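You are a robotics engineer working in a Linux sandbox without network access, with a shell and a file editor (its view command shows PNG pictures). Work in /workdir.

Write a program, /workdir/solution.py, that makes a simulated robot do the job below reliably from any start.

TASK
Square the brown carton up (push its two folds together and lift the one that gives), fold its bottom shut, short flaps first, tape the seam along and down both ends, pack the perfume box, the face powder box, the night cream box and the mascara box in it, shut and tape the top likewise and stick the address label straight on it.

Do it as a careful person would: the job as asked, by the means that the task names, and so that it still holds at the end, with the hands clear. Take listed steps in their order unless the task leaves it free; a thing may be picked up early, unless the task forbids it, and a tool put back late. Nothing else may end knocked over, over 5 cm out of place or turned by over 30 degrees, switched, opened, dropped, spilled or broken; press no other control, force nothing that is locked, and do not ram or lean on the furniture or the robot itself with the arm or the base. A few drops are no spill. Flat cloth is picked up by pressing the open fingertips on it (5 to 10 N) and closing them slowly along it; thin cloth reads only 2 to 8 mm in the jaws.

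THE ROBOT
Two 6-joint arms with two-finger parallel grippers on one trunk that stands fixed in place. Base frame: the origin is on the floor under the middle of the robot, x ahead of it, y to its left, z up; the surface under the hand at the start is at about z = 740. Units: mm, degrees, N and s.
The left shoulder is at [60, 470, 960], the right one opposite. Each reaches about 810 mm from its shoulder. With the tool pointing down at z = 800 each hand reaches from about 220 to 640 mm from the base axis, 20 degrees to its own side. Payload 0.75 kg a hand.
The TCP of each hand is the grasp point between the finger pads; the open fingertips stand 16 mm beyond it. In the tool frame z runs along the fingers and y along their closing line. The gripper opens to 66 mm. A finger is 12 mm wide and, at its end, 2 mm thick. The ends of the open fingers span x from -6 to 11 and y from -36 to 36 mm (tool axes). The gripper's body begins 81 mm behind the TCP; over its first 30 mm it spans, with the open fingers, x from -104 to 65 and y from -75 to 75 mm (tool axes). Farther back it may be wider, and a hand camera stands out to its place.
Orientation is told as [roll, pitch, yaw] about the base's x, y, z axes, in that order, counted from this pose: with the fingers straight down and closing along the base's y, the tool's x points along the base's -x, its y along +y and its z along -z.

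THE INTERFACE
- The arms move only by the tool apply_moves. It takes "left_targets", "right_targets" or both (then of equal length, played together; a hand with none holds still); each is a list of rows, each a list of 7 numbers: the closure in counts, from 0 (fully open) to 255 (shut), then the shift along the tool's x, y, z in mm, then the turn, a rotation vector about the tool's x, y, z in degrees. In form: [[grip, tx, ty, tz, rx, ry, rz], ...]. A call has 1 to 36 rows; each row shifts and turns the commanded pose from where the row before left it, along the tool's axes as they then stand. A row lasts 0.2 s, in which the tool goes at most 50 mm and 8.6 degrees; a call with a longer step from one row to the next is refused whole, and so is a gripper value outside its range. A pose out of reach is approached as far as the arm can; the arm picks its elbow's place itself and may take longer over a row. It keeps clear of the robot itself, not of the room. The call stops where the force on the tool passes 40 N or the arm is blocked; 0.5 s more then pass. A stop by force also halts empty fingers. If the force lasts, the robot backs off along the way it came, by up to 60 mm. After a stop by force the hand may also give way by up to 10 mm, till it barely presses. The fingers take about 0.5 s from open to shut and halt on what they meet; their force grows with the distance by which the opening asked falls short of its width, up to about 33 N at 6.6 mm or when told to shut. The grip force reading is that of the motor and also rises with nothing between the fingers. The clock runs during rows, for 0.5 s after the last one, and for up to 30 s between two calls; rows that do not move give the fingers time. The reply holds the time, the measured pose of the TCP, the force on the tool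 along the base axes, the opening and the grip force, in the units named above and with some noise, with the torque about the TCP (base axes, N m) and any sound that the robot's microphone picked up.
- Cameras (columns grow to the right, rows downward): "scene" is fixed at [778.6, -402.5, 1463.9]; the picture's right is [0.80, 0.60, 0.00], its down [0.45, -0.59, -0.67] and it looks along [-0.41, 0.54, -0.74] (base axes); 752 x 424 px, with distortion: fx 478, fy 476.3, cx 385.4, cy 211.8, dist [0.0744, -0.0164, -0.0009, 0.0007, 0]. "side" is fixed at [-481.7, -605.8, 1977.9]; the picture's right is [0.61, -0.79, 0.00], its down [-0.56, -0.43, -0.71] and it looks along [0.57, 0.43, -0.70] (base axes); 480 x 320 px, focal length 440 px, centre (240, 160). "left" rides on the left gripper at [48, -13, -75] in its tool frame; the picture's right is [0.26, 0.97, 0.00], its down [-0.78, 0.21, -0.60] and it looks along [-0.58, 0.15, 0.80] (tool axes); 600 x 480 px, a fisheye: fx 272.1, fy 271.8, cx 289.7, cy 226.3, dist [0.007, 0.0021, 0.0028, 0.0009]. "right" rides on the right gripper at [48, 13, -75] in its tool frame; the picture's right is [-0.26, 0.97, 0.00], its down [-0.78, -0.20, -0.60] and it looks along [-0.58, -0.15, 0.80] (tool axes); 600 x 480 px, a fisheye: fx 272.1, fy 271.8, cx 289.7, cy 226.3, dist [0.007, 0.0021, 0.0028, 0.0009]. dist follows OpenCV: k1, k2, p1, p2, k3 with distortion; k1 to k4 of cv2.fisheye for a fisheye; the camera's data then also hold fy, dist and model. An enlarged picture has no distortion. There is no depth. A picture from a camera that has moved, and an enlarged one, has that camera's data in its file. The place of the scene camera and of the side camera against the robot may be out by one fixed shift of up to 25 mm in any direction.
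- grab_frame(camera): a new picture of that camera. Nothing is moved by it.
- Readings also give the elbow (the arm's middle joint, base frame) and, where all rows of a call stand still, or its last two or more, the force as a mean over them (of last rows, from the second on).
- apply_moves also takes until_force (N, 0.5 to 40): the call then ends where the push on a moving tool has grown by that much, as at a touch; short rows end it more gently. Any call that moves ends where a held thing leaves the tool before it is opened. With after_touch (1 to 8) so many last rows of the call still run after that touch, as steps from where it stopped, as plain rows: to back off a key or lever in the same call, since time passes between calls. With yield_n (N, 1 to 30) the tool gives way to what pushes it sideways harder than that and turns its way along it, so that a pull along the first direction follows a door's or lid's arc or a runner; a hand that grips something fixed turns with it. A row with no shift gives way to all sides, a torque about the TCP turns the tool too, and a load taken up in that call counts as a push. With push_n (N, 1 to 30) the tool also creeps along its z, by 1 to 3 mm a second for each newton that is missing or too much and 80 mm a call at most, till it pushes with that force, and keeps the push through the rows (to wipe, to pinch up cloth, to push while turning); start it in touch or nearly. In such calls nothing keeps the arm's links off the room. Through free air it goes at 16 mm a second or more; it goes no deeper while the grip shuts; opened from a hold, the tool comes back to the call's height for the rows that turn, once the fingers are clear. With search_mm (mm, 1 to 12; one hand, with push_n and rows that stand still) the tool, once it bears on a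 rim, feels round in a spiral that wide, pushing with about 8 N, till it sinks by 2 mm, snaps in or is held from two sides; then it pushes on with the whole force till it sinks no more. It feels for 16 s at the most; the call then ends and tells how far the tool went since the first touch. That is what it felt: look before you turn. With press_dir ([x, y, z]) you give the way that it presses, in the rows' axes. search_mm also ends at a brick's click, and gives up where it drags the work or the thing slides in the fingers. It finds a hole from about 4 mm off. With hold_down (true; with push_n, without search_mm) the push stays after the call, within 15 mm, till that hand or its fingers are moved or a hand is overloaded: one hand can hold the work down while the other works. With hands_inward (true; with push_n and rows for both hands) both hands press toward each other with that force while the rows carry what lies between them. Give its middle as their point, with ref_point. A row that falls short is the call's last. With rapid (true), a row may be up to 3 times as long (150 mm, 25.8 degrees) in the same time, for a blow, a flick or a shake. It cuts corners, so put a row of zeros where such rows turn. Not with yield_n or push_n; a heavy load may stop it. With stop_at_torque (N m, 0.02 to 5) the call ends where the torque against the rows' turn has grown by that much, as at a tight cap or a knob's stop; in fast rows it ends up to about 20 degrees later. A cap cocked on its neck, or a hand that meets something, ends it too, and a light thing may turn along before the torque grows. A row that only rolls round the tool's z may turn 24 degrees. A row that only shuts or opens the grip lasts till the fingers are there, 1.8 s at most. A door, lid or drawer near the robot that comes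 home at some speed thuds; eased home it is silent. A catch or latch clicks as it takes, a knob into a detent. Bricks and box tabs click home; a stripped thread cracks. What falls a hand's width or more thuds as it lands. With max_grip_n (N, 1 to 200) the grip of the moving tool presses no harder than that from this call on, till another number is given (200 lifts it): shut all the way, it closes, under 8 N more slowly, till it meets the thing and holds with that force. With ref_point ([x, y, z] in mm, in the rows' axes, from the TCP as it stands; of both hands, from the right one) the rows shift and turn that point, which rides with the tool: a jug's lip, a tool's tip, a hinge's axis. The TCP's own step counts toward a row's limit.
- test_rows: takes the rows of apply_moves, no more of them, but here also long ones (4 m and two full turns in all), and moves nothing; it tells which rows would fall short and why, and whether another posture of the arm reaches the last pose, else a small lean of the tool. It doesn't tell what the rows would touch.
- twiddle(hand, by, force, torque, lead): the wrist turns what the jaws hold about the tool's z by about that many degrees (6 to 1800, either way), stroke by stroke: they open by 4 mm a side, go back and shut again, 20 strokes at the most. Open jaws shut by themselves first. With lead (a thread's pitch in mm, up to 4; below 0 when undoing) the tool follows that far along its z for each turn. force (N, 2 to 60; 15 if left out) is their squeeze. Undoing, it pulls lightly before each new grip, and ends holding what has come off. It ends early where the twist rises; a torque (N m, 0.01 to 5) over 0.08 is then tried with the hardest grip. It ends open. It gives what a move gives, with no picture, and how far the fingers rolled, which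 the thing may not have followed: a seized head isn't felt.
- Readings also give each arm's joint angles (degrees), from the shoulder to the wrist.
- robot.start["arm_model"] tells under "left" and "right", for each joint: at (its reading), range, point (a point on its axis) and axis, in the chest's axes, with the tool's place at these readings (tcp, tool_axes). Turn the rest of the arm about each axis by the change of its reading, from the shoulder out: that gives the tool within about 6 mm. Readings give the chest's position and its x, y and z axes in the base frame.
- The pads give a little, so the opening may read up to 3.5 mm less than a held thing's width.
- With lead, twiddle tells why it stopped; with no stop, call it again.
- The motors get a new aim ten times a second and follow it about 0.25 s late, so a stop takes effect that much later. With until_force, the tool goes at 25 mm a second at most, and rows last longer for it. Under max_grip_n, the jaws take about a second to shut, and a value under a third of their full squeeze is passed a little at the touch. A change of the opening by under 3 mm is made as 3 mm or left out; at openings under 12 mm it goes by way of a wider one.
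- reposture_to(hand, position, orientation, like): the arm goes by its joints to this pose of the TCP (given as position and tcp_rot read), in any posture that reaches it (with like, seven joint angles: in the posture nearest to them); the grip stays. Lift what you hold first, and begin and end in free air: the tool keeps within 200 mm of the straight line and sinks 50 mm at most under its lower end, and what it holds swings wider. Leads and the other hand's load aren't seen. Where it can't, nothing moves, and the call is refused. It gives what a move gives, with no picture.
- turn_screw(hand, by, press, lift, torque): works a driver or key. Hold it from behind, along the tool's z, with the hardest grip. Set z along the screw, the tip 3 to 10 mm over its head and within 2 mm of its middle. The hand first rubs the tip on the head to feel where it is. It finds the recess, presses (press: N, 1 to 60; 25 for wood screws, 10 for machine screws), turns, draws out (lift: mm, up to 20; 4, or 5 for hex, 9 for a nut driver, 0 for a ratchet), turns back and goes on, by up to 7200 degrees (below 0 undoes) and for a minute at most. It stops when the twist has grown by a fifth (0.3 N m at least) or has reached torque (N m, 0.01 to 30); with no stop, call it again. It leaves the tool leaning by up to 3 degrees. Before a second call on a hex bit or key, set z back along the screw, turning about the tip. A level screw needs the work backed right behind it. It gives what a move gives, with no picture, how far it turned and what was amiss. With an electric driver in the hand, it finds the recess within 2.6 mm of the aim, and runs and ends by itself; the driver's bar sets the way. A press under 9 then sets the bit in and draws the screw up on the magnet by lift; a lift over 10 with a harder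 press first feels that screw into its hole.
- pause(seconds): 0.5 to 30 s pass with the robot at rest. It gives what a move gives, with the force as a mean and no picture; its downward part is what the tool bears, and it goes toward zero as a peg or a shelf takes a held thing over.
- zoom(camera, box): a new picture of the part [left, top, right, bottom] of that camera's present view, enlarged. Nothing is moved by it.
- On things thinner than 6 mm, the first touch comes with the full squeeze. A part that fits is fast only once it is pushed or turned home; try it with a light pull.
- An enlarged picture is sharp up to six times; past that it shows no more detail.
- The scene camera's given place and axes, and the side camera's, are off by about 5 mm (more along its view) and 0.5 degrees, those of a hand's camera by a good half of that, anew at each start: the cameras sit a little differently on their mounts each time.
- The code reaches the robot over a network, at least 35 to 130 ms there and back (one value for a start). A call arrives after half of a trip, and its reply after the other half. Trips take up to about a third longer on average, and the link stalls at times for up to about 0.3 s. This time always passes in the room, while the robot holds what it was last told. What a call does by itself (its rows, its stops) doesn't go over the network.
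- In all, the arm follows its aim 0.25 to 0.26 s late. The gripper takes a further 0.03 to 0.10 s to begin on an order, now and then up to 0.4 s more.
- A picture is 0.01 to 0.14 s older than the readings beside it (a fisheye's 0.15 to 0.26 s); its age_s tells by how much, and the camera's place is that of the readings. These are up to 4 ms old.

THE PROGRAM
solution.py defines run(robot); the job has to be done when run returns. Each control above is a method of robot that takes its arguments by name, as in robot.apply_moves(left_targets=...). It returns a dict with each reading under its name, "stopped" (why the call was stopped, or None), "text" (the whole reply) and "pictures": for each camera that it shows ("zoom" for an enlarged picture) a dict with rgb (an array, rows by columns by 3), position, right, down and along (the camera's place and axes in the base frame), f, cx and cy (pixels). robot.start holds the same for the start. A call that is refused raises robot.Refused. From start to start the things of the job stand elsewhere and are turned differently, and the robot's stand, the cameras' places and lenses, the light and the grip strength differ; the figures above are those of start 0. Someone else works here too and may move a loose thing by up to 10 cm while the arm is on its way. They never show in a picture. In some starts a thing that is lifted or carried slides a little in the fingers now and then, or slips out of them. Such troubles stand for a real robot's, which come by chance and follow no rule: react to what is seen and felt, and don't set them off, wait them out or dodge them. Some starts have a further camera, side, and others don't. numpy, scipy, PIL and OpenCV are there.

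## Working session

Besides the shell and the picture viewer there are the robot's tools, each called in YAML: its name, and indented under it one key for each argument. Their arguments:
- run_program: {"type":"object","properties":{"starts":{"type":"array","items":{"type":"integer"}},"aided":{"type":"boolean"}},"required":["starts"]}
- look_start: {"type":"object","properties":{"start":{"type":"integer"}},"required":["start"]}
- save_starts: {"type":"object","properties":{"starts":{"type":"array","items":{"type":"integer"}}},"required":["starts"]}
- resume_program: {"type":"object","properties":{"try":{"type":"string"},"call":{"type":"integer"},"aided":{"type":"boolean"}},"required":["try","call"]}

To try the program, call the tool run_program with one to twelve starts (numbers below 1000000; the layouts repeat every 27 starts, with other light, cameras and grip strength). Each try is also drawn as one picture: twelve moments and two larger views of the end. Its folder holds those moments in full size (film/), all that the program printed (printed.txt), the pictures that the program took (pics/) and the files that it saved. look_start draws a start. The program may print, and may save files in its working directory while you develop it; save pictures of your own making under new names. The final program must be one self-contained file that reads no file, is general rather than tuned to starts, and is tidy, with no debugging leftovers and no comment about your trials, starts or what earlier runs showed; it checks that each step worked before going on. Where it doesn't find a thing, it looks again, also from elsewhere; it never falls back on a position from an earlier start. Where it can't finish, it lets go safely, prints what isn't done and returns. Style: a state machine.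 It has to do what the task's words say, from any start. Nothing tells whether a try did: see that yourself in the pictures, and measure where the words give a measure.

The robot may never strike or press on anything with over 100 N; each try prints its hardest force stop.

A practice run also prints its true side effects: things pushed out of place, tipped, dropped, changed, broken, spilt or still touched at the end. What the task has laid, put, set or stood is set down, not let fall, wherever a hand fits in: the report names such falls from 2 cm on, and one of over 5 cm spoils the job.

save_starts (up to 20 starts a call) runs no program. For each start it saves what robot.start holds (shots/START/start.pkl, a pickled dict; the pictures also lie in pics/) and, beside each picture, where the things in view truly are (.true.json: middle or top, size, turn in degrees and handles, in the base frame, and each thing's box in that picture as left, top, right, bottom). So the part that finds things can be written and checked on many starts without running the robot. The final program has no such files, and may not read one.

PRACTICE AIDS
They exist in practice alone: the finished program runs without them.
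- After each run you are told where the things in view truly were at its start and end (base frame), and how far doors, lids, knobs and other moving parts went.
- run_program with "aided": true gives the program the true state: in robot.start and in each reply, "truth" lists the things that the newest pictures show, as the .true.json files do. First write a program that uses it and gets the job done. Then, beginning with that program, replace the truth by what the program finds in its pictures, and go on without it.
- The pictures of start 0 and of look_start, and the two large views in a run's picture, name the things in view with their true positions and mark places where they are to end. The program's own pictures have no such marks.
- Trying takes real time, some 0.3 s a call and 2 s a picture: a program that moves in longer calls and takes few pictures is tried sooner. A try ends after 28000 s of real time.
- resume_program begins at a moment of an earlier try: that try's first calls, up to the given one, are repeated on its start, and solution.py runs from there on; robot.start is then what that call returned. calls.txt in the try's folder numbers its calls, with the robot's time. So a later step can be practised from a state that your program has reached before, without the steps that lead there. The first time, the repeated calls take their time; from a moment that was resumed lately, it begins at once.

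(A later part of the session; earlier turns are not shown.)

```bash
cd /workdir; ls dev; wc -l dev/core.py dev/p_*.py dev/harness.py; cat dev/core.py
```

```text
c2.py
cal1.py
cal2.py
cal3.py
calib.py
core.py
core_old.py
dbg.py
geo.py
harness.py
last.sh
layouts.py
lib0.py
m.py
mj.sh
mk.sh
mock.py
mockjob.py
off.py
offjob.py
ol.py
ov.py
p_1cam.py
p_2room.py
p_3see.py
p_4scout.py
p_5ways.py
p_5yplan.py
p_6job.py
pack1.py
pr.sh
std.txt
stubs.py
study1.py
t.py
zs.sh
  403 dev/core.py
   62 dev/p_1cam.py
  183 dev/p_2room.py
  218 dev/p_3see.py
  255 dev/p_4scout.py
  195 dev/p_5ways.py
  135 dev/p_5yplan.py
  314 dev/p_6job.py
  102 dev/harness.py
 1867 total
from collections import Counter
from itertools import product

import cv2
import numpy as np
from scipy.ndimage import binary_opening, distance_transform_edt, map_coordinates
from scipy.optimize import least_squares
from scipy.spatial.distance import cdist
from scipy.spatial.transform import Rotation

TABLE = 740.0
EX, EY, EZ = np.eye(3)
TOOL_DOWN = np.diag([-1.0, 1.0, -1.0])
STRETCHED = 12.0    # rows stall where the wrist is bent less than this


class Trouble(Exception):
    """A step did not work."""


class Stopped(Trouble):
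    """An arm was stopped on its way."""


# ---------------------------------------------------------------- geometry

def vec(*a):
    return np.array(a if len(a) > 1 else a[0], float)


def unit(v):
    v = vec(v)
    return v / np.linalg.norm(v)


def cross(a, b):
    return np.array([a[1] * b[2] - a[2] * b[1], a[2] * b[0] - a[0] * b[2], a[0] * b[1] - a[1] * b[0]])


def rot(v):
    """Rotation matrix of a rotation vector in degrees."""
    return cv2.Rodrigues(np.radians(vec(v)))[0]


def rotvec(R):
    return Rotation.from_matrix(R).as_rotvec(degrees=True)


def tool_axes(z, x=None, y=None):
    """Tool orientation from the fingers' direction and a rough x or y axis."""
    z = unit(z)
    if x is None:
        x = cross(vec(y), z)
    x = unit(vec(x) - z * (vec(x) @ z))
    return np.stack([x, cross(z, x), z], 1)


def sind(a):
    return np.sin(np.radians(a))


def cosd(a):
    return np.cos(np.radians(a))


def wrap(a, period=360.0):
    return (a + period / 2) % period - period / 2


class Pose:
    """A place and an orientation."""

    def __init__(self, p=(0, 0, 0), R=None):
        self.p = vec(p)
        self.R = np.eye(3) if R is None else R

    def __matmul__(self, o):
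        if isinstance(o, Pose):
            return Pose(self.p + self.R @ o.p, self.R @ o.R)
        return vec(o) @ self.R.T + self.p

    def inv(self):
        return Pose(-self.R.T @ self.p, self.R.T)

    def shifted(self, d):
        return Pose(self.p + vec(d), self.R)

    def back(self, d):
        return Pose(self.p - d * self.R[:, 2], self.R)

    def turned(self, v, about):
        Q = rot(v)
        return Pose(vec(about) + Q @ (self.p - vec(about)), Q @ self.R)

    def toward(self, o, t):
        return Pose(self.p + t * (o.p - self.p), rot(t * rotvec(o.R @ self.R.T)) @ self.R)

    def gap(self, o):
        return np.linalg.norm(o.p - self.p), np.linalg.norm(rotvec(o.R @ self.R.T))


# ---------------------------------------------------------------- arms

class Arm:
    """One arm: kinematics, its joints' give and friction, and where it was last told to be."""

    JOINTS = [0, 1, 3, 4, 5, 6]
    GIVE = vec(0.68, 0.22, 0.2, 0.9, 0.45, 4.8)          # degrees per N m

    def __init__(self, name, start):
        m, chest = start["arm_model"][name], vec(start["chest position"])
        self.name, self.side = name, 1 if name == "left" else -1
        self.at = vec(m["at"])[self.JOINTS]
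        self.limits = vec(m["range"])[self.JOINTS]
        self.points = vec(m["point"])[self.JOINTS] + chest
        self.axes = np.array([unit(m["axis"][i]) for i in self.JOINTS])
        u, _, vt = np.linalg.svd(vec(m["tool_axes"]).T)
        self.home = Pose(vec(m["tcp"]) + chest, u @ vt)
        self.lengths = np.linalg.norm(np.diff([*self.points[[1, 2, 4]], self.home.p], axis=0), axis=1)
        self.offset = np.zeros(6)    # true joint angles less those read
        self.skew = np.zeros(6)      # how the camera sits off its given place
        self.table_tone = vec(-0.26, 0.03, 5.05)
        self.load = (0.0, np.zeros(3))
        self.grip = 0
        self.friction = vec(0.1, 0.65, 0.39, 0.14, 0.17, 0.17)      # degrees by which a moving joint trails
        self.lag = np.zeros(6)      # the way each joint last moved
        self.trim = np.zeros(6)
        self.read(start)
        self.guess_aim()
        self.q_goal = self.q + self.offset

    def chain(self, q):
        R, t, points, axes = np.eye(3), np.zeros(3), np.empty((6, 3)), np.empty((6, 3))
        turn = self.axes * np.radians(q - self.at)[:, None]
        for i in range(6):
            points[i], axes[i] = R @ self.points[i] + t, R @ self.axes[i]
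            R = R @ cv2.Rodrigues(turn[i])[0]
            t = points[i] - R @ self.points[i]
        return Pose(R @ self.home.p + t, R @ self.home.R), points, axes

    def fk(self, q):
        return self.chain(q)[0]

    def ik(self, goal, q, rounds=40):
        """Joint angles for a pose, from a first guess, and by how much they miss it."""
        q = vec(q)
        for _ in range(rounds):
            pose, points, axes = self.chain(q)
            e = np.concatenate([goal.p - pose.p, 200 * np.radians(rotvec(goal.R @ pose.R.T))])
            if e @ e < 0.002:
                break
            J = np.vstack([np.cross(axes, pose.p - points).T, 200 * axes.T])
            d = np.degrees(J.T @ np.linalg.solve(J @ J.T + 30 * np.eye(6), e))
            q = np.clip(q + d * min(1, 20 / np.abs(d).max()), *self.limits.T)
        return q, np.linalg.norm(e)

    def wrist(self, goal):
        """From the shoulder to the wrist, for this pose of the tool."""
        return goal.back(self.lengths[2]).p - self.points[1]

    def slack(self, goal):
        """How much reach is left at this pose."""
        return self.lengths[0] + self.lengths[1] - np.linalg.norm(self.wrist(goal))

    def postures(self, goal):
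        """The joint angles that reach a pose with the elbow up: one set for each way of the wrist."""
        (a, b, _), w = self.lengths, self.wrist(goal)
        d = np.linalg.norm(w)
        if not 80 < d < a + b - 1:
            return []
        rise = np.degrees(np.arcsin(w[2] / d))
        upper = rise + np.degrees(np.arccos((a * a + d * d - b * b) / (2 * a * d)))
        fore = rise - np.degrees(np.arccos((b * b + d * d - a * a) / (2 * b * d)))
        heading = np.degrees(np.arctan2(w[1], w[0]))
        M = (rot(heading * EZ) @ rot(-fore * EY)).T @ goal.R @ rot(-90 * EY)
        roll, pitch, twist = np.degrees([np.arctan2(M[1, 0], -M[2, 0]), np.arccos(np.clip(M[0, 0], -1, 1)),
                                         np.arctan2(M[0, 1], M[0, 2])])
        out = []
        for sign, half in ((1, 0), (-1, 180)):
            q = vec(-self.side * heading, 78.7 - upper, 11.3 + upper - fore,
                    wrap(half - self.side * roll), sign * pitch, wrap(half - self.side * twist))
            if np.all(q > self.limits[:, 0]) and np.all(q < self.limits[:, 1]):
                out.append(q)
        return out

    def follow(self, poses, q):
        """The joint angles along a path, beginning near q; None if the arm cannot follow it."""
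        out = []
        for pose in poses:
            q_new, miss = self.ik(pose, q, 12)
            if miss > 1 or (out and np.abs(q_new - q).max() > 25):
                return None
            q = q_new
            out.append(q)
        return np.array(out)

    def entries(self, poses):
        """The ways in which the arm can follow a path, the one with the least swing first."""
        ways = [self.follow(poses, q) for q in self.postures(poses[0])]
        ways = [w for w in ways if w is not None and np.abs(w[:, 4]).min() > STRETCHED + 2
                and np.all(w > self.limits[:, 0] + 3) and np.all(w < self.limits[:, 1] - 3)]
        return sorted(ways, key=lambda w: np.abs(w[0] - self.q_goal).sum() + np.abs(np.diff(w, axis=0)).sum())

    def read(self, reply):
        n = self.name
        turn = Rotation.from_euler("xyz", reply[n + "_tcp_rot"], degrees=True).as_matrix()
        self.reading = Pose(reply[n + "_position"], turn @ TOOL_DOWN)
        self.q = self.ik(self.reading, vec(reply[n + "_joint angles"])[self.JOINTS], 3)[0]
        self.width = reply[n + "_width"]
        self.force = vec(reply.get(n + "_mean force", reply[n + "_contact_force"]))
        self.moment = vec(reply[n + "_moment"])

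    @property
    def pose(self):
        """Where the tool truly is."""
        return self.fk(self.q + self.offset)

    def sag(self, q, push=None):
        """How far the joints give under the arm's weight, its load and a push of the tool."""
        pose, P, axes = self.chain(q)
        weights = [(0.4 * P[1] + 0.6 * P[2], 0.48, 2), (0.4 * P[2] + 0.6 * P[3], 0.2, 3),
                   (0.4 * P[3] + 0.6 * P[4], 0.25, 4), (P[5], 0.07, 5), (pose.back(110).p, 0.42, 6),
                   (pose @ self.load[1], self.load[0], 6)]
        forces = [(at, -9.81 * kg * EZ, n) for at, kg, n in weights]
        if push is not None:
            forces.append((pose @ push[1], -vec(push[0]), 6))
        torque = np.zeros(6)
        for at, f, n in forces:
            torque[:n] += np.sum(axes[:n] * np.cross(at - P[:n], f), 1) / 1000
        return self.GIVE * torque

    def solve(self, track):
        """The joint angles for a track of poses or joint angles, from where the arm is."""
        q, out = self.q_goal, []
        for goal in track:
            q, miss = self.ik(goal, q) if isinstance(goal, Pose) else (goal, 0)
            if miss > 6:
                raise Trouble("the %s arm does not reach %s" % (self.name, goal.p.round()))
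            out.append(q)
        return out

    def rows(self, angles, grips, pushes):
        """Rows that take the true arm through these joint angles; notes the new aim."""
        q, rows = self.q_goal, []
        for q_new, grip, push in zip(angles, grips, pushes):
            self.lag = np.clip(self.lag + (q_new - q) / 0.12, -1, 1)
            q = q_new
            self.q_aim = q - self.offset - self.sag(q, push) + self.friction * self.lag + self.trim
            aim = self.fk(self.q_aim)
            step = self.aim.inv() @ aim
            shift, turn = step.p, rotvec(step.R)
            scale = min(1, 49.5 / max(np.linalg.norm(shift), 1e-6), 8.5 / max(np.linalg.norm(turn), 1e-6))
            self.aim = self.aim @ Pose(shift * scale, rot(turn * scale))
            self.grip = self.grip if grip is None else grip
            rows.append([int(self.grip)] + (np.r_[shift, turn] * scale).tolist())
        self.q_goal = q
        return rows

    def learn(self):
        """After a move through free air, put what is left of the miss down to trim and friction."""
        miss = self.q_goal - self.offset - self.q
        if np.abs(miss).max() < 2.5:
            print("   learn", self.name, (miss * 100).round(), self.lag, (self.trim * 100).round(), (self.friction * 100).round()) if LOUD else 0  # DEV
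            moved = np.abs(self.lag) == 1
            self.trim = np.clip(self.trim + 0.5 * miss * moved, -1.5, 1.5)
            self.friction = np.clip(self.friction + 0.25 * miss * moved * self.lag, 0, 1.5)
            self.lag = np.where(np.abs(miss) > 0.05, np.sign(miss), self.lag)

    def guess_aim(self):
        """Work out the aim from the force that the motors report."""
        pose, P, axes = self.chain(self.q)
        torque = np.sum(axes * (np.cross(pose.p - P, self.force) / 1000 + self.moment), 1)
        self.q_aim = self.q - self.sag(self.q) - self.GIVE * torque
        self.aim = self.fk(self.q_aim)
        self.q_goal, self.lag = self.q + self.offset, np.zeros(6)

    @property
    def goal(self):
        """Where the tool was last sent."""
        return self.fk(self.q_goal)


def sample(start, ways, step, turn=6.0):
    """Poses along straight legs through the ways, at most so far apart."""
    out = []
    for way in ways:
        mm, deg = start.gap(way)
        n = max(1, int(np.ceil(max(mm / step, deg / turn))))
        out += [start.toward(way, (i + 1) / n) for i in range(n)]
        start = way
    return out


def dense(ways, step=25.0):
    return [ways[0]] + sample(ways[0], ways[1:], step, 8.0)


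class Rig:
    """Both arms, moved in true coordinates."""

    def __init__(self, robot):
        self.robot = robot
        self.left, self.right = Arm("left", robot.start), Arm("right", robot.start)
        self.arms = (self.left, self.right)
        self.reply = robot.start

    def note(self, reply):
        self.reply = reply
        for arm in self.arms:
            arm.read(reply)
        return reply

    def play(self, tracks, grips=None, pushes=None, free=False, **options):
        """Play lists of poses, one pose a row, on one or both arms."""
        n = max(len(t) for t in tracks.values())

        def padded(items):
            items = items if isinstance(items, list) else [items]
            return items + items[-1:] * (n - len(items))

        angles = {arm: arm.solve(padded(track)) for arm, track in tracks.items()}
        rows = {arm: arm.rows(qs, padded((grips or {}).get(arm)), padded((pushes or {}).get(arm)))
                for arm, qs in angles.items()}
        for i in range(0, n, 36):
            targets = {arm.name + "_targets": r[i:i + 36] for arm, r in rows.items()}
            stopped = self.note(self.robot.apply_moves(**targets, **options))["stopped"]
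            if stopped:
                self.regain(stopped, *self.arms)
        if free:
            for arm in tracks:
                arm.learn()

    def regain(self, why, *arms):
        """After a stop, find out what these arms now aim at."""
        self.note(self.robot.pause(seconds=0.8))
        for arm in arms:
            arm.guess_aim()
        raise Stopped(why)

    def move(self, arm, *ways, step=30.0, turn=6.0, grip=None, push=None, **options):
        self.play({arm: sample(arm.goal, ways, step, turn)}, {arm: grip}, {arm: push}, **options)

    def move_all(self, ways, step=30.0, turn=6.0, **options):
        self.play({arm: sample(arm.goal, way, step, turn) for arm, way in ways.items()}, **options)

    def settle(self, goals, within=1.0):
        """Go to these poses in free air and take out what the joints' friction leaves."""
        for _ in range(4):
            self.move_all({arm: [goal] for arm, goal in goals.items()}, 15.0, free=True)
            if all(arm.pose.gap(goal)[0] < within for arm, goal in goals.items()):
                break

    def swing(self, arm, q, grip=None):
        """Go to these joint angles, all joints turning evenly."""
        line = np.linspace(arm.q_goal, q, 41)
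        stretched = np.flatnonzero(np.abs(line[:, 4]) < STRETCHED)
        if len(stretched):
            first, last = line[np.clip(stretched[[0, -1]] + (-1, 1), 0, 40)]
            self.glide(arm, first, grip)
            for stop in np.linspace(first, last, int(np.abs(last - first).max() / 60) + 2)[1:]:
                self.reposture(arm, stop)
        self.glide(arm, q, grip)

    def glide(self, arm, q, grip):
        n = int(np.abs(q - arm.q_goal).sum() / 3) + 2
        track, last = [], arm.q_goal
        for t in np.linspace(0, 1, n)[1:]:
            here = arm.q_goal + t * (q - arm.q_goal)
            mm, deg = arm.fk(last).gap(arm.fk(here))
            if mm > 25 or deg > 4.5 or np.abs(here - last).max() > 5 or t == 1:
                track.append(here)
                last = here
        self.play({arm: track}, {arm: grip}, free=True)
        self.confirm(arm)

    def reposture(self, arm, q):
        """Take the wrist through its stretched position, where rows would stall."""
        arm.rows([q], [None], [None])
        arm.aim = arm.fk(arm.q_aim)
        turn = Rotation.from_matrix(arm.aim.R @ TOOL_DOWN).as_euler("xyz", degrees=True)
        try:
            self.note(self.robot.reposture_to(hand=arm.name, position=arm.aim.p.tolist(), orientation=turn.tolist(),
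                                              like=np.insert(arm.q_aim, 2, 0).tolist()))
        except self.robot.Refused as why:
            self.regain(str(why), arm)
        self.confirm(arm)

    def confirm(self, arm):
        mm, deg = arm.pose.gap(arm.goal)
        if mm > 20 or deg > 12 or np.abs(arm.q + arm.offset - arm.q_goal).max() > 20:
            self.regain("the %s arm is not where it was sent" % arm.name, arm)

    def set_grip(self, grips, force=200):
        """Open or shut the fingers, pressing no harder than the force."""
        for arm, grip in grips.items():
            arm.grip = grip
        rows = {arm.name + "_targets": [[int(grip), 0, 0, 0, 0, 0, 0]] for arm, grip in grips.items()}
        self.note(self.robot.apply_moves(**rows, max_grip_n=force))


def opening(width):
    """The grip value for an opening in mm."""
    return round(255 * (1 - min(width, 66) / 66))
```

```bash
cd /workdir; cat dev/p_5ways.py dev/p_6job.py
```

```text
# ---------------------------------------------------------------- the hands' ways

TIP, CORNER = vec(4, 0, 16), vec(-1, 0, 16)      # of the fingertips, in the tool's frame
OPEN, SHUT = 0, 255
RIGHT, FAR, LEFT, NEAR = range(4)
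ON_FLAPS, ON_BOTTOM = 116.0, 47.4      # height of the carton's middle as it stands on the one or the other
LID = LONG_HINGE + CARD      # from the middle up to the face of the shut flaps


def leaning(azimuth, lean):
    """The direction downward that leans so far toward an azimuth."""
    return rot(azimuth * EZ) @ vec(sind(lean), 0, -cosd(lean))


def touch(point, z, x=-EZ, tip=TIP):
    """The tool with its fingertip at a point and its fingers along z."""
    return Pose(point, tool_axes(z, x)) @ Pose(-vec(tip))


def stepped(keys, n):
    """Rows of numbers that go from key to key, in n steps each."""
    return [vec(a) + (vec(b) - vec(a)) * (i + 1) / n for a, b in zip(keys, keys[1:]) for i in range(n)]


def box_grip(name, lean, turn=0.0, shift=0.0):
    """The tool's pose on a box, in the frame of its foot; the fingers lean toward its x."""
    hand = Pose((shift, 0, BOXES[name][1][2] / 2 + 4), rot(-lean * EY) @ TOOL_DOWN) @ Pose((-4, 0, -10))
    return Pose(R=rot(turn * EZ)) @ hand


def box_turns(name):
    """The turns after which a box looks the same."""
    length, width, _ = BOXES[name][1]
    return range(0, 360, 90 if length == width else 180)


def bearing(arm, point):
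    """The direction from the arm's shoulder to a point."""
    return np.degrees(np.arctan2(point[1] - arm.points[1][1], point[0] - arm.points[1][0]))


def from_above(pose, height=60.0):
    return [pose.shifted(height * EZ), pose]


def head_on(pose, *backs):
    return [pose.back(d) for d in backs] + [pose]


def dragging(arm, start, end, offset, lean):
    """A fingertip on the flat carton, this far off its middle at half way, as that goes from one place to another."""
    middle = lying((start + end) / 2, TABLE + 10)
    spot = middle.p + offset
    n = int(max(np.linalg.norm((end - start)[:2]) / 12, abs(end[2] - start[2]) / 6)) + 1
    return [touch(lying(x, TABLE + 10) @ (middle.inv() @ spot), leaning(bearing(arm, spot), lean))
            for x in [start] + stepped([start, end], n)]


FOLD_JAWS = 12.0      # with one finger on the table, the other then meets the right fold at its hinge
FOLD_TIPS = vec(CORNER, (4, FOLD_JAWS / 2 + 2, 16))
SQUARING = [(2, 16, 23, 35, 0), (8, 16, 23, 35, 0), (16, 14, 23, 35, 0), (30, 10, 27, 35, 0), (45, 6, 38, 36, 5),
            (60, 4, 40, 39, 10), (75, 3, 40, 42, 12), (90, 2, 40, 42, 12), (103, 2, 45, 42, 12)]
"""Shear, push, lean of the left and of the right hand, and how far below its fold the right finger lies."""


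def squaring(key, rests=(4.3, 9.2), folds=(170, -170)):
    """Both hands at the flat carton, as the right one lifts its fold; they began at these heights and places."""
    shear, _, lean_left, lean_right, depth = key
    lifted = rot(-shear * EX) @ vec(0, depth - WIDTH, -0.3 * depth) - rot(-2 * EX) @ vec(0, -WIDTH, 0)
    return (touch((0, folds[0], rests[0] + 10 * (sind(lean_left) - sind(23))), leaning(-90, lean_left), -EZ, FOLD_TIPS[0]),
            touch((0, folds[1], rests[1]) + lifted, leaning(90, lean_right), -EX, FOLD_TIPS[1]))


def flap_frame(which, angle):
    """An upper flap in the carton's frame: x along its hinge, y inward, z from the hinge to the free edge."""
    turn = rot(90 * which * EZ)
    return Pose(turn @ vec(0, -(WIDTH, LENGTH)[which % 2] / 2, (LONG_HINGE, SHORT_HINGE)[which % 2]), turn @ rot(-angle * EX))


def flap_grip(which, angle, along=-70.0, lean=50.0, reach=50.0):
    """The tool's pose with a long flap between its fingers."""
    return flap_frame(which, angle) @ Pose((along, -1.7, reach), tool_axes(leaning(0, lean), -EZ))


def on_flap(which, angle, along, reach, off, newtons=0.0):
    """A point off an upper flap's outer face, and a force into that face."""
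    frame = flap_frame(which, angle)
    return frame @ vec(along, -CARD - off, reach), newtons * frame.R[:, 1]


def held_wall(shear):
    """From the middle of the sheared carton to where it would be if it were square, its right wall staying put."""
    return Pose(WIDTH / 2 * (EY - vec(cosd(shear), sind(shear), 0)))


def lifting_grip(angle=0.0):
    """The right hand on the flap by which it stands the carton up."""
    return flap_grip(RIGHT, angle, -44, 53, 57)


def standing_up(start, end, yaw):
    """The right hand as it lifts the lying carton and turns it to hang by its flap."""
    pitch = rotvec(rot(-yaw * EZ) @ end.R @ start.R.T)
    return [Pose((*(start.p + t * (end.p - start.p))[:2], TABLE + 280), rot(t * yaw * EZ) @ rot(t * pitch) @ start.R)
            for t in np.linspace(0, 1, 13)]


def shearing(left, right, shear):
    """Both hands, each with a long flap, as they shear the standing carton about its middle."""
    return {right: held_wall(shear) @ lifting_grip(),
            left: held_wall(shear).inv() @ flap_frame(LEFT, 0) @ Pose((-70, -1.7, 54), tool_axes(-EZ, -EX))}


def on_far_flap(angle, off=0.0, back=0.0):
    """The left hand, open along the seam, with its far finger on the far flap; it may be moved back along the seam."""
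    point, _ = on_flap(FAR, angle, 15, 52, off)
    return touch(point - (back + 33 + 2 * sind(min(angle, 90))) * EX, leaning(-90, 8), -EY)


def on_near_flap(angle, off=0.0):
    point, _ = on_flap(NEAR, angle, -15, np.interp(angle, (50, 90), (52, 43)), off + 1)
    return touch(point, leaning(0, 50), EY)


def on_left_flap(angle, off=0.0):
    point, _ = on_flap(LEFT, angle, 10, 52, off + 2)
    return touch(point, leaning(-115, 38))


def straddling(angle=90.0):
    """The right hand, open, as it pushes the right flap down and lands with a finger on each long flap."""
    point, _ = on_flap(RIGHT, angle, 62, 50, 0)
    return touch(point + 20 * EY, leaning(54, 42))


def beside_seam():
    """The right hand, open, on the right flap and out of the gun's way."""
    return touch((15, -61, LID), leaning(90, 55))


def tongs(arm, off=0.0, lean=0.0):
    """A hand, open, with both fingertips on a long wall of the carton that stands on its flaps."""
    return touch((-45, arm.side * (WIDTH / 2 + CARD + off), 25), leaning(-90 * arm.side, 90 - lean))


GUN_GRIP = Pose((47, 0, -11), TOOL_DOWN)      # in the gun's frame
ROLLER, ROLLER_RADIUS, ROLL_RIM = vec(234.2, -32.8, 0), 12.5, vec(120, 80.5, -26)
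ENDS = LENGTH / 2 + CARD + ROLLER_RADIUS      # the roller's middle as it runs on an end wall
TOP = LID + ROLLER_RADIUS      # and on the shut flaps


def gun_at(s, z, tilt):
    """The gun in the carton's frame, its roller above the seam's line and its handle raised by the tilt."""
    return Pose((s, 0, z), np.stack([-vec(cosd(tilt), 0, sind(tilt)), vec(-sind(tilt), 0, cosd(tilt)), EY], 1)) @ Pose(-ROLLER)


def gun_rising(gun, slide):
    """The gun as it is rolled up over the rim of its tape, which keeps its weight off the fingers."""
    return [(gun @ Pose().turned(-55 * t * EX, ROLL_RIM)).shifted(-slide * t * EY) for t in np.linspace(0, 1, 14)]


def gun_aloft(gun):
    """The gun upright and nose down, above the place where it lay."""
    hand = lying(place_of(gun)) @ gun_at(0, 0, 50) @ GUN_GRIP
    return Pose((*np.minimum((gun @ GUN_GRIP.p)[:2], (420, 400)), TABLE + 280), hand.R) @ GUN_GRIP.inv()


TAPING = [(-ENDS - 20, LID - 54, 80), (-ENDS, LID - 54, 80), (-ENDS, LID + 20, 80), (-55, TOP, 78), (15, TOP, 60),
          (98, TOP, 28), (ENDS, LID, 25), (ENDS, LID - 50, 25), (ENDS, LID - 40, 60), (ENDS + 35, LID - 30, 60)]
"""The roller's place along the seam and its height, and the gun's tilt."""


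def tipping(share):
    """The carton's middle, from where it stood on its flaps to where it lies on its far end."""
    return Pose((0, 0, np.interp(share, (0, 0.25, 0.75, 1), (ON_FLAPS, 160, 160, LENGTH / 2 + CARD))),
                rot(np.interp(share, (0.15, 0.85), (0, 90)) * EY))


def righting(share):
    """The middle of the carton, now with its open end up, from where it lay on one end to where it stands."""
    return Pose((0, 0, np.interp(share, (0, 0.2, 0.6, 0.8, 1), (LENGTH / 2 + CARD, 130, 125, 75, ON_BOTTOM + 2))),
                rot(np.interp(share, (0.15, 0.85), (-90, 0)) * EY))


def righting_grip(angle=0.0):
    """The left hand on the flap by which it sets the carton on its bottom."""
    return flap_grip(LEFT, angle, -35, 35, 52)


def spreading(angle):
    """The right hand, shut, inside the right flap."""
    point, _ = on_flap(RIGHT, angle, 0, 52, -CARD - 3)
    return touch(point, leaning(15, 42))


# ---------------------------------------------------------------- the job

BACK_TO = {"square": "drag"}      # where to take up the job again after a state has failed


class Job:
    """The state machine: each state does one step, checks it and names the next state."""

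    def __init__(self, robot):
        self.rig = Rig(robot)
        self.left, self.right = self.rig.arms
        self.room = Room(self.rig)
        self.scout = Scout(self.rig, self.room)
        self.state = "survey"
        self.troubles = Counter()
        self.holding = dict.fromkeys(self.rig.arms)

    def advance(self):
        state = self.state
        try:
            self.state = getattr(self, state)()
        except Trouble as why:
            print("%s: %s" % (state, why))
            self.troubles[state] += 1
            if self.troubles[state] > 3: raise  # DEV
            self.state = BACK_TO.get(state, state)
            self.back_off()

    def back_off(self):
        """After a step that failed, get both hands free and off the work."""
        for arm in self.rig.arms:
            name = self.holding[arm]
            if name in BOXES:
                self.note_box(name, lying((*arm.pose.p[:2], 0)))
            self.holding[arm], self.room.carried[arm] = None, np.zeros((0, 4))
            if arm.pose.p[2] < TABLE + 260:
                if arm.grip > 200:
                    self.rig.set_grip({arm: opening(arm.width + 14)})
                self.rig.move(arm, arm.pose.back(35), arm.pose.back(35).shifted(40 * EZ), step=15)

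    # ---- finding out where things are

    def survey(self):
        self.room.blocks.update(things=Block(Pose((700, 0, TABLE)), (1000, 3000, 200)),
                                poster=Block(Pose((880, 0, 900)), (400, 3000, 400)), wall=wall_beyond(620))
        round_carton, beside = self.scout.survey()
        self.flat, shares = calibrate(self.rig.arms, round_carton)
        print("flat", self.flat, shares.min())  # DEV
        for arm in self.rig.arms:
            arm.q_goal = arm.q + arm.offset
            if sum(s.arm is arm and share > 0.6 for s, share in zip(round_carton, shares)) < 6:
                raise Trouble("the pictures of the flat carton do not agree")
        self.sights = round_carton + beside
        for s in self.sights:
            s.place()
        return "find_things"

    def find_things(self):
        sights, blocks = self.sights, self.room.blocks
        edge, end = table_ends(sights)
        area = vec(edge + 8, end - 1080), vec(520, 1070)

        def sure(name, found, least):
            print(name, found[0], round(found[1], 2))  # DEV
            if found[1] < least:
                raise Trouble("the %s is not to be seen" % name)
            return found[0]

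        self.gun = lying(sure("tape gun", find_gun(sights, area), 0.3), GUN_Z)
        self.label = sure("label", find_label(sights, area), 0.25)
        known = {"carton": flat_carton(lying(self.flat)), "gun": gun_blocks(self.gun),
                 "feeder": [feeder_block(self.label), Block(lying(self.label, LABEL_Z), LABEL + 4)]}
        self.boxes = {}
        for name in BOXES:
            self.boxes[name] = lying(sure(name, find_box(name, sights, sum(known.values(), []), area), 0.5))
            known[name] = [box_block(name, place_of(self.boxes[name]))]
        del blocks["things"], blocks["poster"]
        blocks.update(clutter=Clutter(sights, sum(known.values(), []), edge, end), gun=Group(known["gun"]),
                      feeder=Group(known["feeder"]), wall=wall_beyond(end))
        self.plan = Plan(self.rig, self.room, edge, self.flat, self.gun)
        blocks.update({name: known[name][0] for name in BOXES}, carton=Group(known["carton"]))
        self.sights = []
        return "clear"

    def note_box(self, name, foot):
        self.boxes[name] = foot
        self.room.blocks[name] = box_block(name, place_of(foot), foot.p[2])

    def search_box(self, name):
        """Look for a box round where it was last seen, then all over the table."""
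        blocks, last = self.room.blocks, self.boxes[name].p
        others = [box_block(n, place_of(self.boxes[n])) for n in self.boxes if n != name]
        others += blocks["gun"].blocks + blocks["feeder"].blocks
        blocks[name] = Block(Pose(last), (260, 260, 100))
        sights = []
        for targets in ([last], [(x, y, TABLE) for y in (-220, 50, 300, 500) for x in (400, 560)]):
            for target in targets:
                arm = self.left if target[1] > 30 else self.right
                sights += self.scout.look_round([arm], target, ((10, 150), (35, 100), (35, -150)), 280)
            corner, extent = (last[:2] - 170, (340, 340)) if len(targets) == 1 else ((self.plan.edge, -400), (480, 1080))
            place, share = find_box(name, sights, others + blocks["carton"].blocks, (vec(corner), vec(extent)))
            print("   search", name, place, share)  # DEV
            if share > 0.5:
                return self.note_box(name, lying(place))
        raise Trouble("the %s is not to be seen" % name)

    def measure_carton(self, sights, shape, guess, spread):
        """Fit the carton's shape to the pictures, and keep clear of it from now on."""
        x, share, error = fit(sights, shape, guess, spread, "card", (16, 10, 6, 3))
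        print("   carton", x, round(share, 2), error)  # DEV
        if share < 0.6 or error[:3].max() > 3:
            raise Trouble("the carton is not as it should be")
        self.room.blocks["carton"] = Group(shape(x))
        return x

    # ---- handling the boxes

    def take_box(self, arm, name, grips):
        """Pick a box up with the best of these grips; returns that one's number."""
        for _ in range(3):
            foot = self.boxes[name]
            rank = self.room.enter(arm, [head_on(foot @ grip, 90) for grip in grips], OPEN, (name, "table", "carton"))
            place, share, _ = fit_box(name, [self.scout.shot(arm)], place_of(foot), foot.p[2])
            print("   box", name, place - place_of(foot), round(share, 2))  # DEV
            if share > 0.45:
                break
            self.search_box(name)
        else:
            raise Trouble("the %s does not stay in sight" % name)
        self.note_box(name, lying(place, foot.p[2]))
        hand = self.boxes[name] @ grips[rank]
        self.rig.settle({arm: hand.back(38)})
        self.rig.move(arm, hand, step=10)
        self.rig.set_grip({arm: SHUT}, 12)
        self.check_held(arm, name)
        self.holding[arm] = name
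        self.room.carried[arm] = balls_of([Block(hand.inv() @ self.room.blocks.pop(name).pose, BOXES[name][1])])
        self.rig.move(arm, hand.shifted(50 * EZ), step=15)
        return rank

    def check_held(self, arm, name):
        if not -6 < arm.width - BOXES[name][1][1] < 3:
            raise Trouble("the %s is not in the %s hand" % (name, arm.name))

    def set_box(self, arm, name, foot, grip, height=45.0):
        """Set the held box down with its foot at this pose."""
        hand = foot @ grip
        self.room.enter(arm, [from_above(hand, height)], None)
        self.check_held(arm, name)
        self.boxes[name] = foot
        self.rig.settle({arm: hand.shifted(10 * EZ)}, 2.0)
        self.rig.move(arm, hand.shifted(-EZ), step=4)
        self.rig.set_grip({arm: opening(BOXES[name][1][1] + 14)})
        self.holding[arm], self.room.carried[arm] = None, np.zeros((0, 4))
        self.rig.move(arm, hand.back(25), hand.back(25).shifted(height * EZ), step=15)
        self.note_box(name, foot)

    def relay_place(self, name, lean):
        """Where on the flat carton the right hand can set a box so that the left one reaches it."""
        feet = [Pose(lying(self.flat) @ vec(x, y, 11), rot(90 * EZ)) for x in (-70, 0, 70) for y in range(-125, 126, 25)]
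        return max(feet, key=lambda foot: min(self.right.slack(foot @ box_grip(name, lean)),
                                              self.left.slack(foot @ box_grip(name, 30, 180))))

    def clear(self):
        """Take a box that is in the way, or out of the left hand's reach, toward a place where it can wait."""
        for name in sorted(BOXES, key=lambda n: -self.boxes[n].p[1]):
            foot = self.boxes[name]
            if foot.p[2] == TABLE and min(self.plan.waiting_room(name, place_of(foot))) > 3:
                continue
            reach = max(self.left.slack(foot @ box_grip(name, 42, turn)) for turn in box_turns(name))
            arm = self.left if reach > 20 else self.right
            facing = bearing(arm, foot.p) - place_of(foot)[2]
            ways = list(product((0, 15, 30, 42), sorted(box_turns(name), key=lambda turn: abs(wrap(turn - facing)))))
            if arm is self.right:
                ways = [(lean, turn) for lean, turn in ways if arm.slack(self.relay_place(name, lean) @ box_grip(name, lean)) > 15]
            self.scout.park(self.right if arm is self.left else self.left)
            lean, _ = ways[self.take_box(arm, name, [box_grip(name, *way) for way in ways])]
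            goal = lying(self.plan.waiting_place(name, lean)) if arm is self.left else self.relay_place(name, lean)
            self.set_box(arm, name, goal, box_grip(name, lean))
            return "clear"
        return "drag"

    # ---- squaring the carton up

    def drag(self):
        """Slide the flat carton to where there is room to square it."""
        sights = self.scout.look_round(self.rig.arms, (*self.flat[:2], TABLE), [(25, 110)], 320)
        place = max((find_flat(s) for s in sights), key=lambda found: found[2])[0]
        self.flat = self.measure_carton(sights, lambda x: flat_carton(lying(x)), turn_to_slit(sights, place), (10, 10, 5))
        stops = self.plan.drag_stops(self.flat)
        if np.abs((stops[-1] - stops[0]) * (1, 1, 3)).max() < 6:
            return "square"
        goal = next(stop for stop in stops[1:] if np.abs((stop - self.flat) * (1, 1, 3)).max() >= 6)
        self.stroke(self.flat, self.flat + (goal - self.flat) / (int(abs(goal[2] - self.flat[2]) / 60) + 1))
        return "drag"

    def stroke(self, start, end):
        """Press two fingertips on the flat carton and move it; a single one can only shift it."""
        rig, tracks = self.rig, {}
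        offsets = {self.left: vec(-26, 97, 0), self.right: -100 * rot(bearing(self.right, (start + end) / 2) * EZ) @ EX}
        slack = {arm: min(map(arm.slack, dragging(arm, start, end, offsets[arm], 13))) for arm in rig.arms}
        if min(slack.values()) < 10:
            offsets, end = {max(slack, key=slack.get): np.zeros(3)}, vec(*self.plan.square[:2], start[2])
        for arm, offset in offsets.items():
            options = [dragging(arm, start, end, offset, lean) for lean in (13, 3)]
            tracks[arm] = options[self.room.enter(arm, [from_above(t[0], 40) + t[1:] for t in options], SHUT)]
        rig.move_all({arm: [track[0].shifted(4 * EZ)] for arm, track in tracks.items()}, 12)
        rig.play({arm: track[:1] * 3 + track[1:] + track[-1:] for arm, track in tracks.items()},
                 pushes={arm: [(-newtons * EZ, TIP) for newtons in (2, 4, 5)]
                         + [(5 * (unit(b.p - a.p) - EZ), TIP) for a, b in zip(track, track[1:])]
                         for arm, track in tracks.items()})
        print("   stroke", start, end, *[(arm.pose.p - track[-1].p, arm.force) for arm, track in tracks.items()])  # DEV
        self.flat, self.room.blocks["carton"] = end, Group(flat_carton(lying(end)))
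        rig.move_all({arm: [track[-1].shifted(d * EZ) for d in (4, 40)] for arm, track in tracks.items()}, 15)

    def square(self):
        """Push the carton's folds together and lift the right one, till its walls have been past square."""
        rig, frame, left, right = self.rig, lying(self.flat), self.left, self.right
        tips = dict(zip(rig.arms, FOLD_TIPS))
        harder = 1.3 if self.troubles["square"] else 1.0

        def hands(key=SQUARING[0], **where):
            return {arm: frame @ pose for arm, pose in zip(rig.arms, squaring(key, **where))}

        def tips_at(axis):
            return vec([(frame.inv() @ arm.pose @ tips[arm])[axis] for arm in rig.arms])

        def press(keys, least=0.0, **where):
            forces = {left: [(0, -max(harder * key[1], least), -3) for key in keys], right: [(0, harder * key[1], 0) for key in keys]}
            rig.play({arm: [hands(key, **where)[arm] for key in keys] for arm in rig.arms},
                     pushes={arm: [(frame.R @ force, tips[arm]) for force in forces[arm]] for arm in rig.arms})

        slack, outside = (2, 0, *SQUARING[0][2:]), hands(folds=(177, -176))
        for arm, width in ((left, 0), (right, FOLD_JAWS)):
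            self.room.enter(arm, [from_above(outside[arm]) + [hands(key)[arm] for key in SQUARING]], opening(width))
        rig.settle({arm: pose.shifted(14 * EZ) for arm, pose in outside.items()}, 1.5)
        rig.play({arm: sample(arm.goal, [pose] * 3, 4) for arm, pose in outside.items()},
                 pushes={arm: (-6 * EZ, tips[arm]) for arm in rig.arms})
        where = dict(rests=tips_at(2), folds=tips_at(1)[1] + vec(342, 0))
        if np.any(where["rests"] > (8, 13)):
            raise Trouble("a finger has landed on the carton")
        for newtons in (3, 5, 7, 9, 11, 13):
            rig.move(left, hands(**where)[left], step=2, push=(frame.R @ (0, -newtons, -3), CORNER))
            if np.ptp(tips_at(1)) < 345:
                break
        press(stepped([slack, SQUARING[0]], 8), newtons + 1, **where)
        print("   met", newtons, where, tips_at(1), tips_at(2))  # DEV
        if np.ptp(tips_at(1)) < 330:
            raise Trouble("a finger has slipped off its fold")
        where["folds"] = tips_at(1)
        press(stepped(SQUARING[:3], 6) + SQUARING[2:3], **where)
        print("   16", np.hypot(np.ptp(tips_at(1)), np.ptp(tips_at(2))) - np.ptp(where["folds"]), tips_at(2))  # DEV
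        press(stepped(SQUARING[2:4], 6) + SQUARING[3:4], **where)
        closer = np.ptp(where["folds"]) - np.hypot(np.ptp(tips_at(1)), np.ptp(tips_at(2)))
        print("   closer", closer, tips_at(2))  # DEV
        if not 5 < closer < 24:
            press(stepped([SQUARING[3], SQUARING[0], slack], 8), **where)
            raise Trouble("the carton did not give")
        press(stepped(SQUARING[3:], 5) + SQUARING[-1:] + stepped([SQUARING[-1], (75, 0, 40, 42, 12), (42, 0, 38, 36, 5)], 6), **where)
        self.room.blocks["carton"] = Group(flat_carton(frame, 50))
        rig.move_all({arm: [arm.goal.shifted(frame.R @ (0, arm.side * d, h)) for d, h in ((12, 14), (40, 90))] for arm in rig.arms})
        return "stand_up"

    def stand_up(self):
        """Take the carton by its upper bottom flap and stand it on its top flaps."""
        rig, right = self.rig, self.right
        sights = self.scout.look_round(rig.arms, (*self.flat[:2], TABLE + 40), [(30, 110), (50, 170, 30)], 320)
        x = self.measure_carton(sights, lambda x: carton_blocks(lying_middle(lying(x), x[3]), x[3], (x[4], 0, 0, 0)),
                                (*self.flat, 45, 0), (12, 12, 6, 15, 3))
        self.flat, shear = x[:3], x[3]
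        if shear < 30:
            raise Trouble("the carton has fallen flat again")
        hand = lying_middle(lying(x), shear) @ held_wall(shear) @ lifting_grip(x[4])
        before = hand.back(45).turned(6 * cross(EZ, hand.R[:, 2]), hand.back(45) @ TIP)
        self.carton = lying(self.plan.station, TABLE + ON_FLAPS)
        stood = self.carton @ shearing(*rig.arms, 57)[right]
        carry = standing_up(hand, stood, self.plan.station[2] - 90)
        self.room.enter(right, [from_above(before, 50) + [hand] + carry + [stood]], opening(26), ("carton", "table", "deck"))
        rig.settle({right: before})
        rig.move(right, hand, step=10)
        rig.set_grip({right: SHUT})
        self.check_flap(right)
        rig.move(right, *carry, step=15, turn=4)
        self.check_flap(right)
        rig.move(right, stood, step=8)
        return "true_up"

    @staticmethod
    def check_flap(arm):
        print("   flap", arm.width)  # DEV
        if not 0.8 < arm.width < 7:
            raise Trouble("the flap is not in the %s hand" % arm.name)

    def true_up(self):
        """With a long flap in each hand, bend the walls on past square, so that they spring back to it."""
        rig, left = self.rig, self.left

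        def hands(shear, lift=0.0):
            return {arm: self.carton.shifted(lift * EZ) @ pose for arm, pose in shearing(*rig.arms, shear).items()}

        self.room.blocks["carton"] = Group(carton_blocks(self.carton, 57))
        self.room.enter(left, [head_on(hands(57)[left], 55) + [hands(138)[left]]], OPEN)
        rig.move(left, hands(57)[left], step=12)
        rig.set_grip({left: SHUT})
        self.check_flap(left)
        keys = stepped([(57, 0), (60, 4), (100, 4), (138, 4), (138, 4), (110, 4), (88, 2), (88, 0)], 6)
        rig.play({arm: [hands(*key)[arm] for key in keys] for arm in rig.arms})
        rig.set_grip(dict.fromkeys(rig.arms, opening(20)))
        rig.move_all({arm: [arm.goal.shifted(50 * EZ)] for arm in rig.arms}, 15)
        self.room.blocks["carton"] = Group(carton_blocks(self.carton))
        self.flaps = np.zeros(4)
        return "fold_short_flaps"
```

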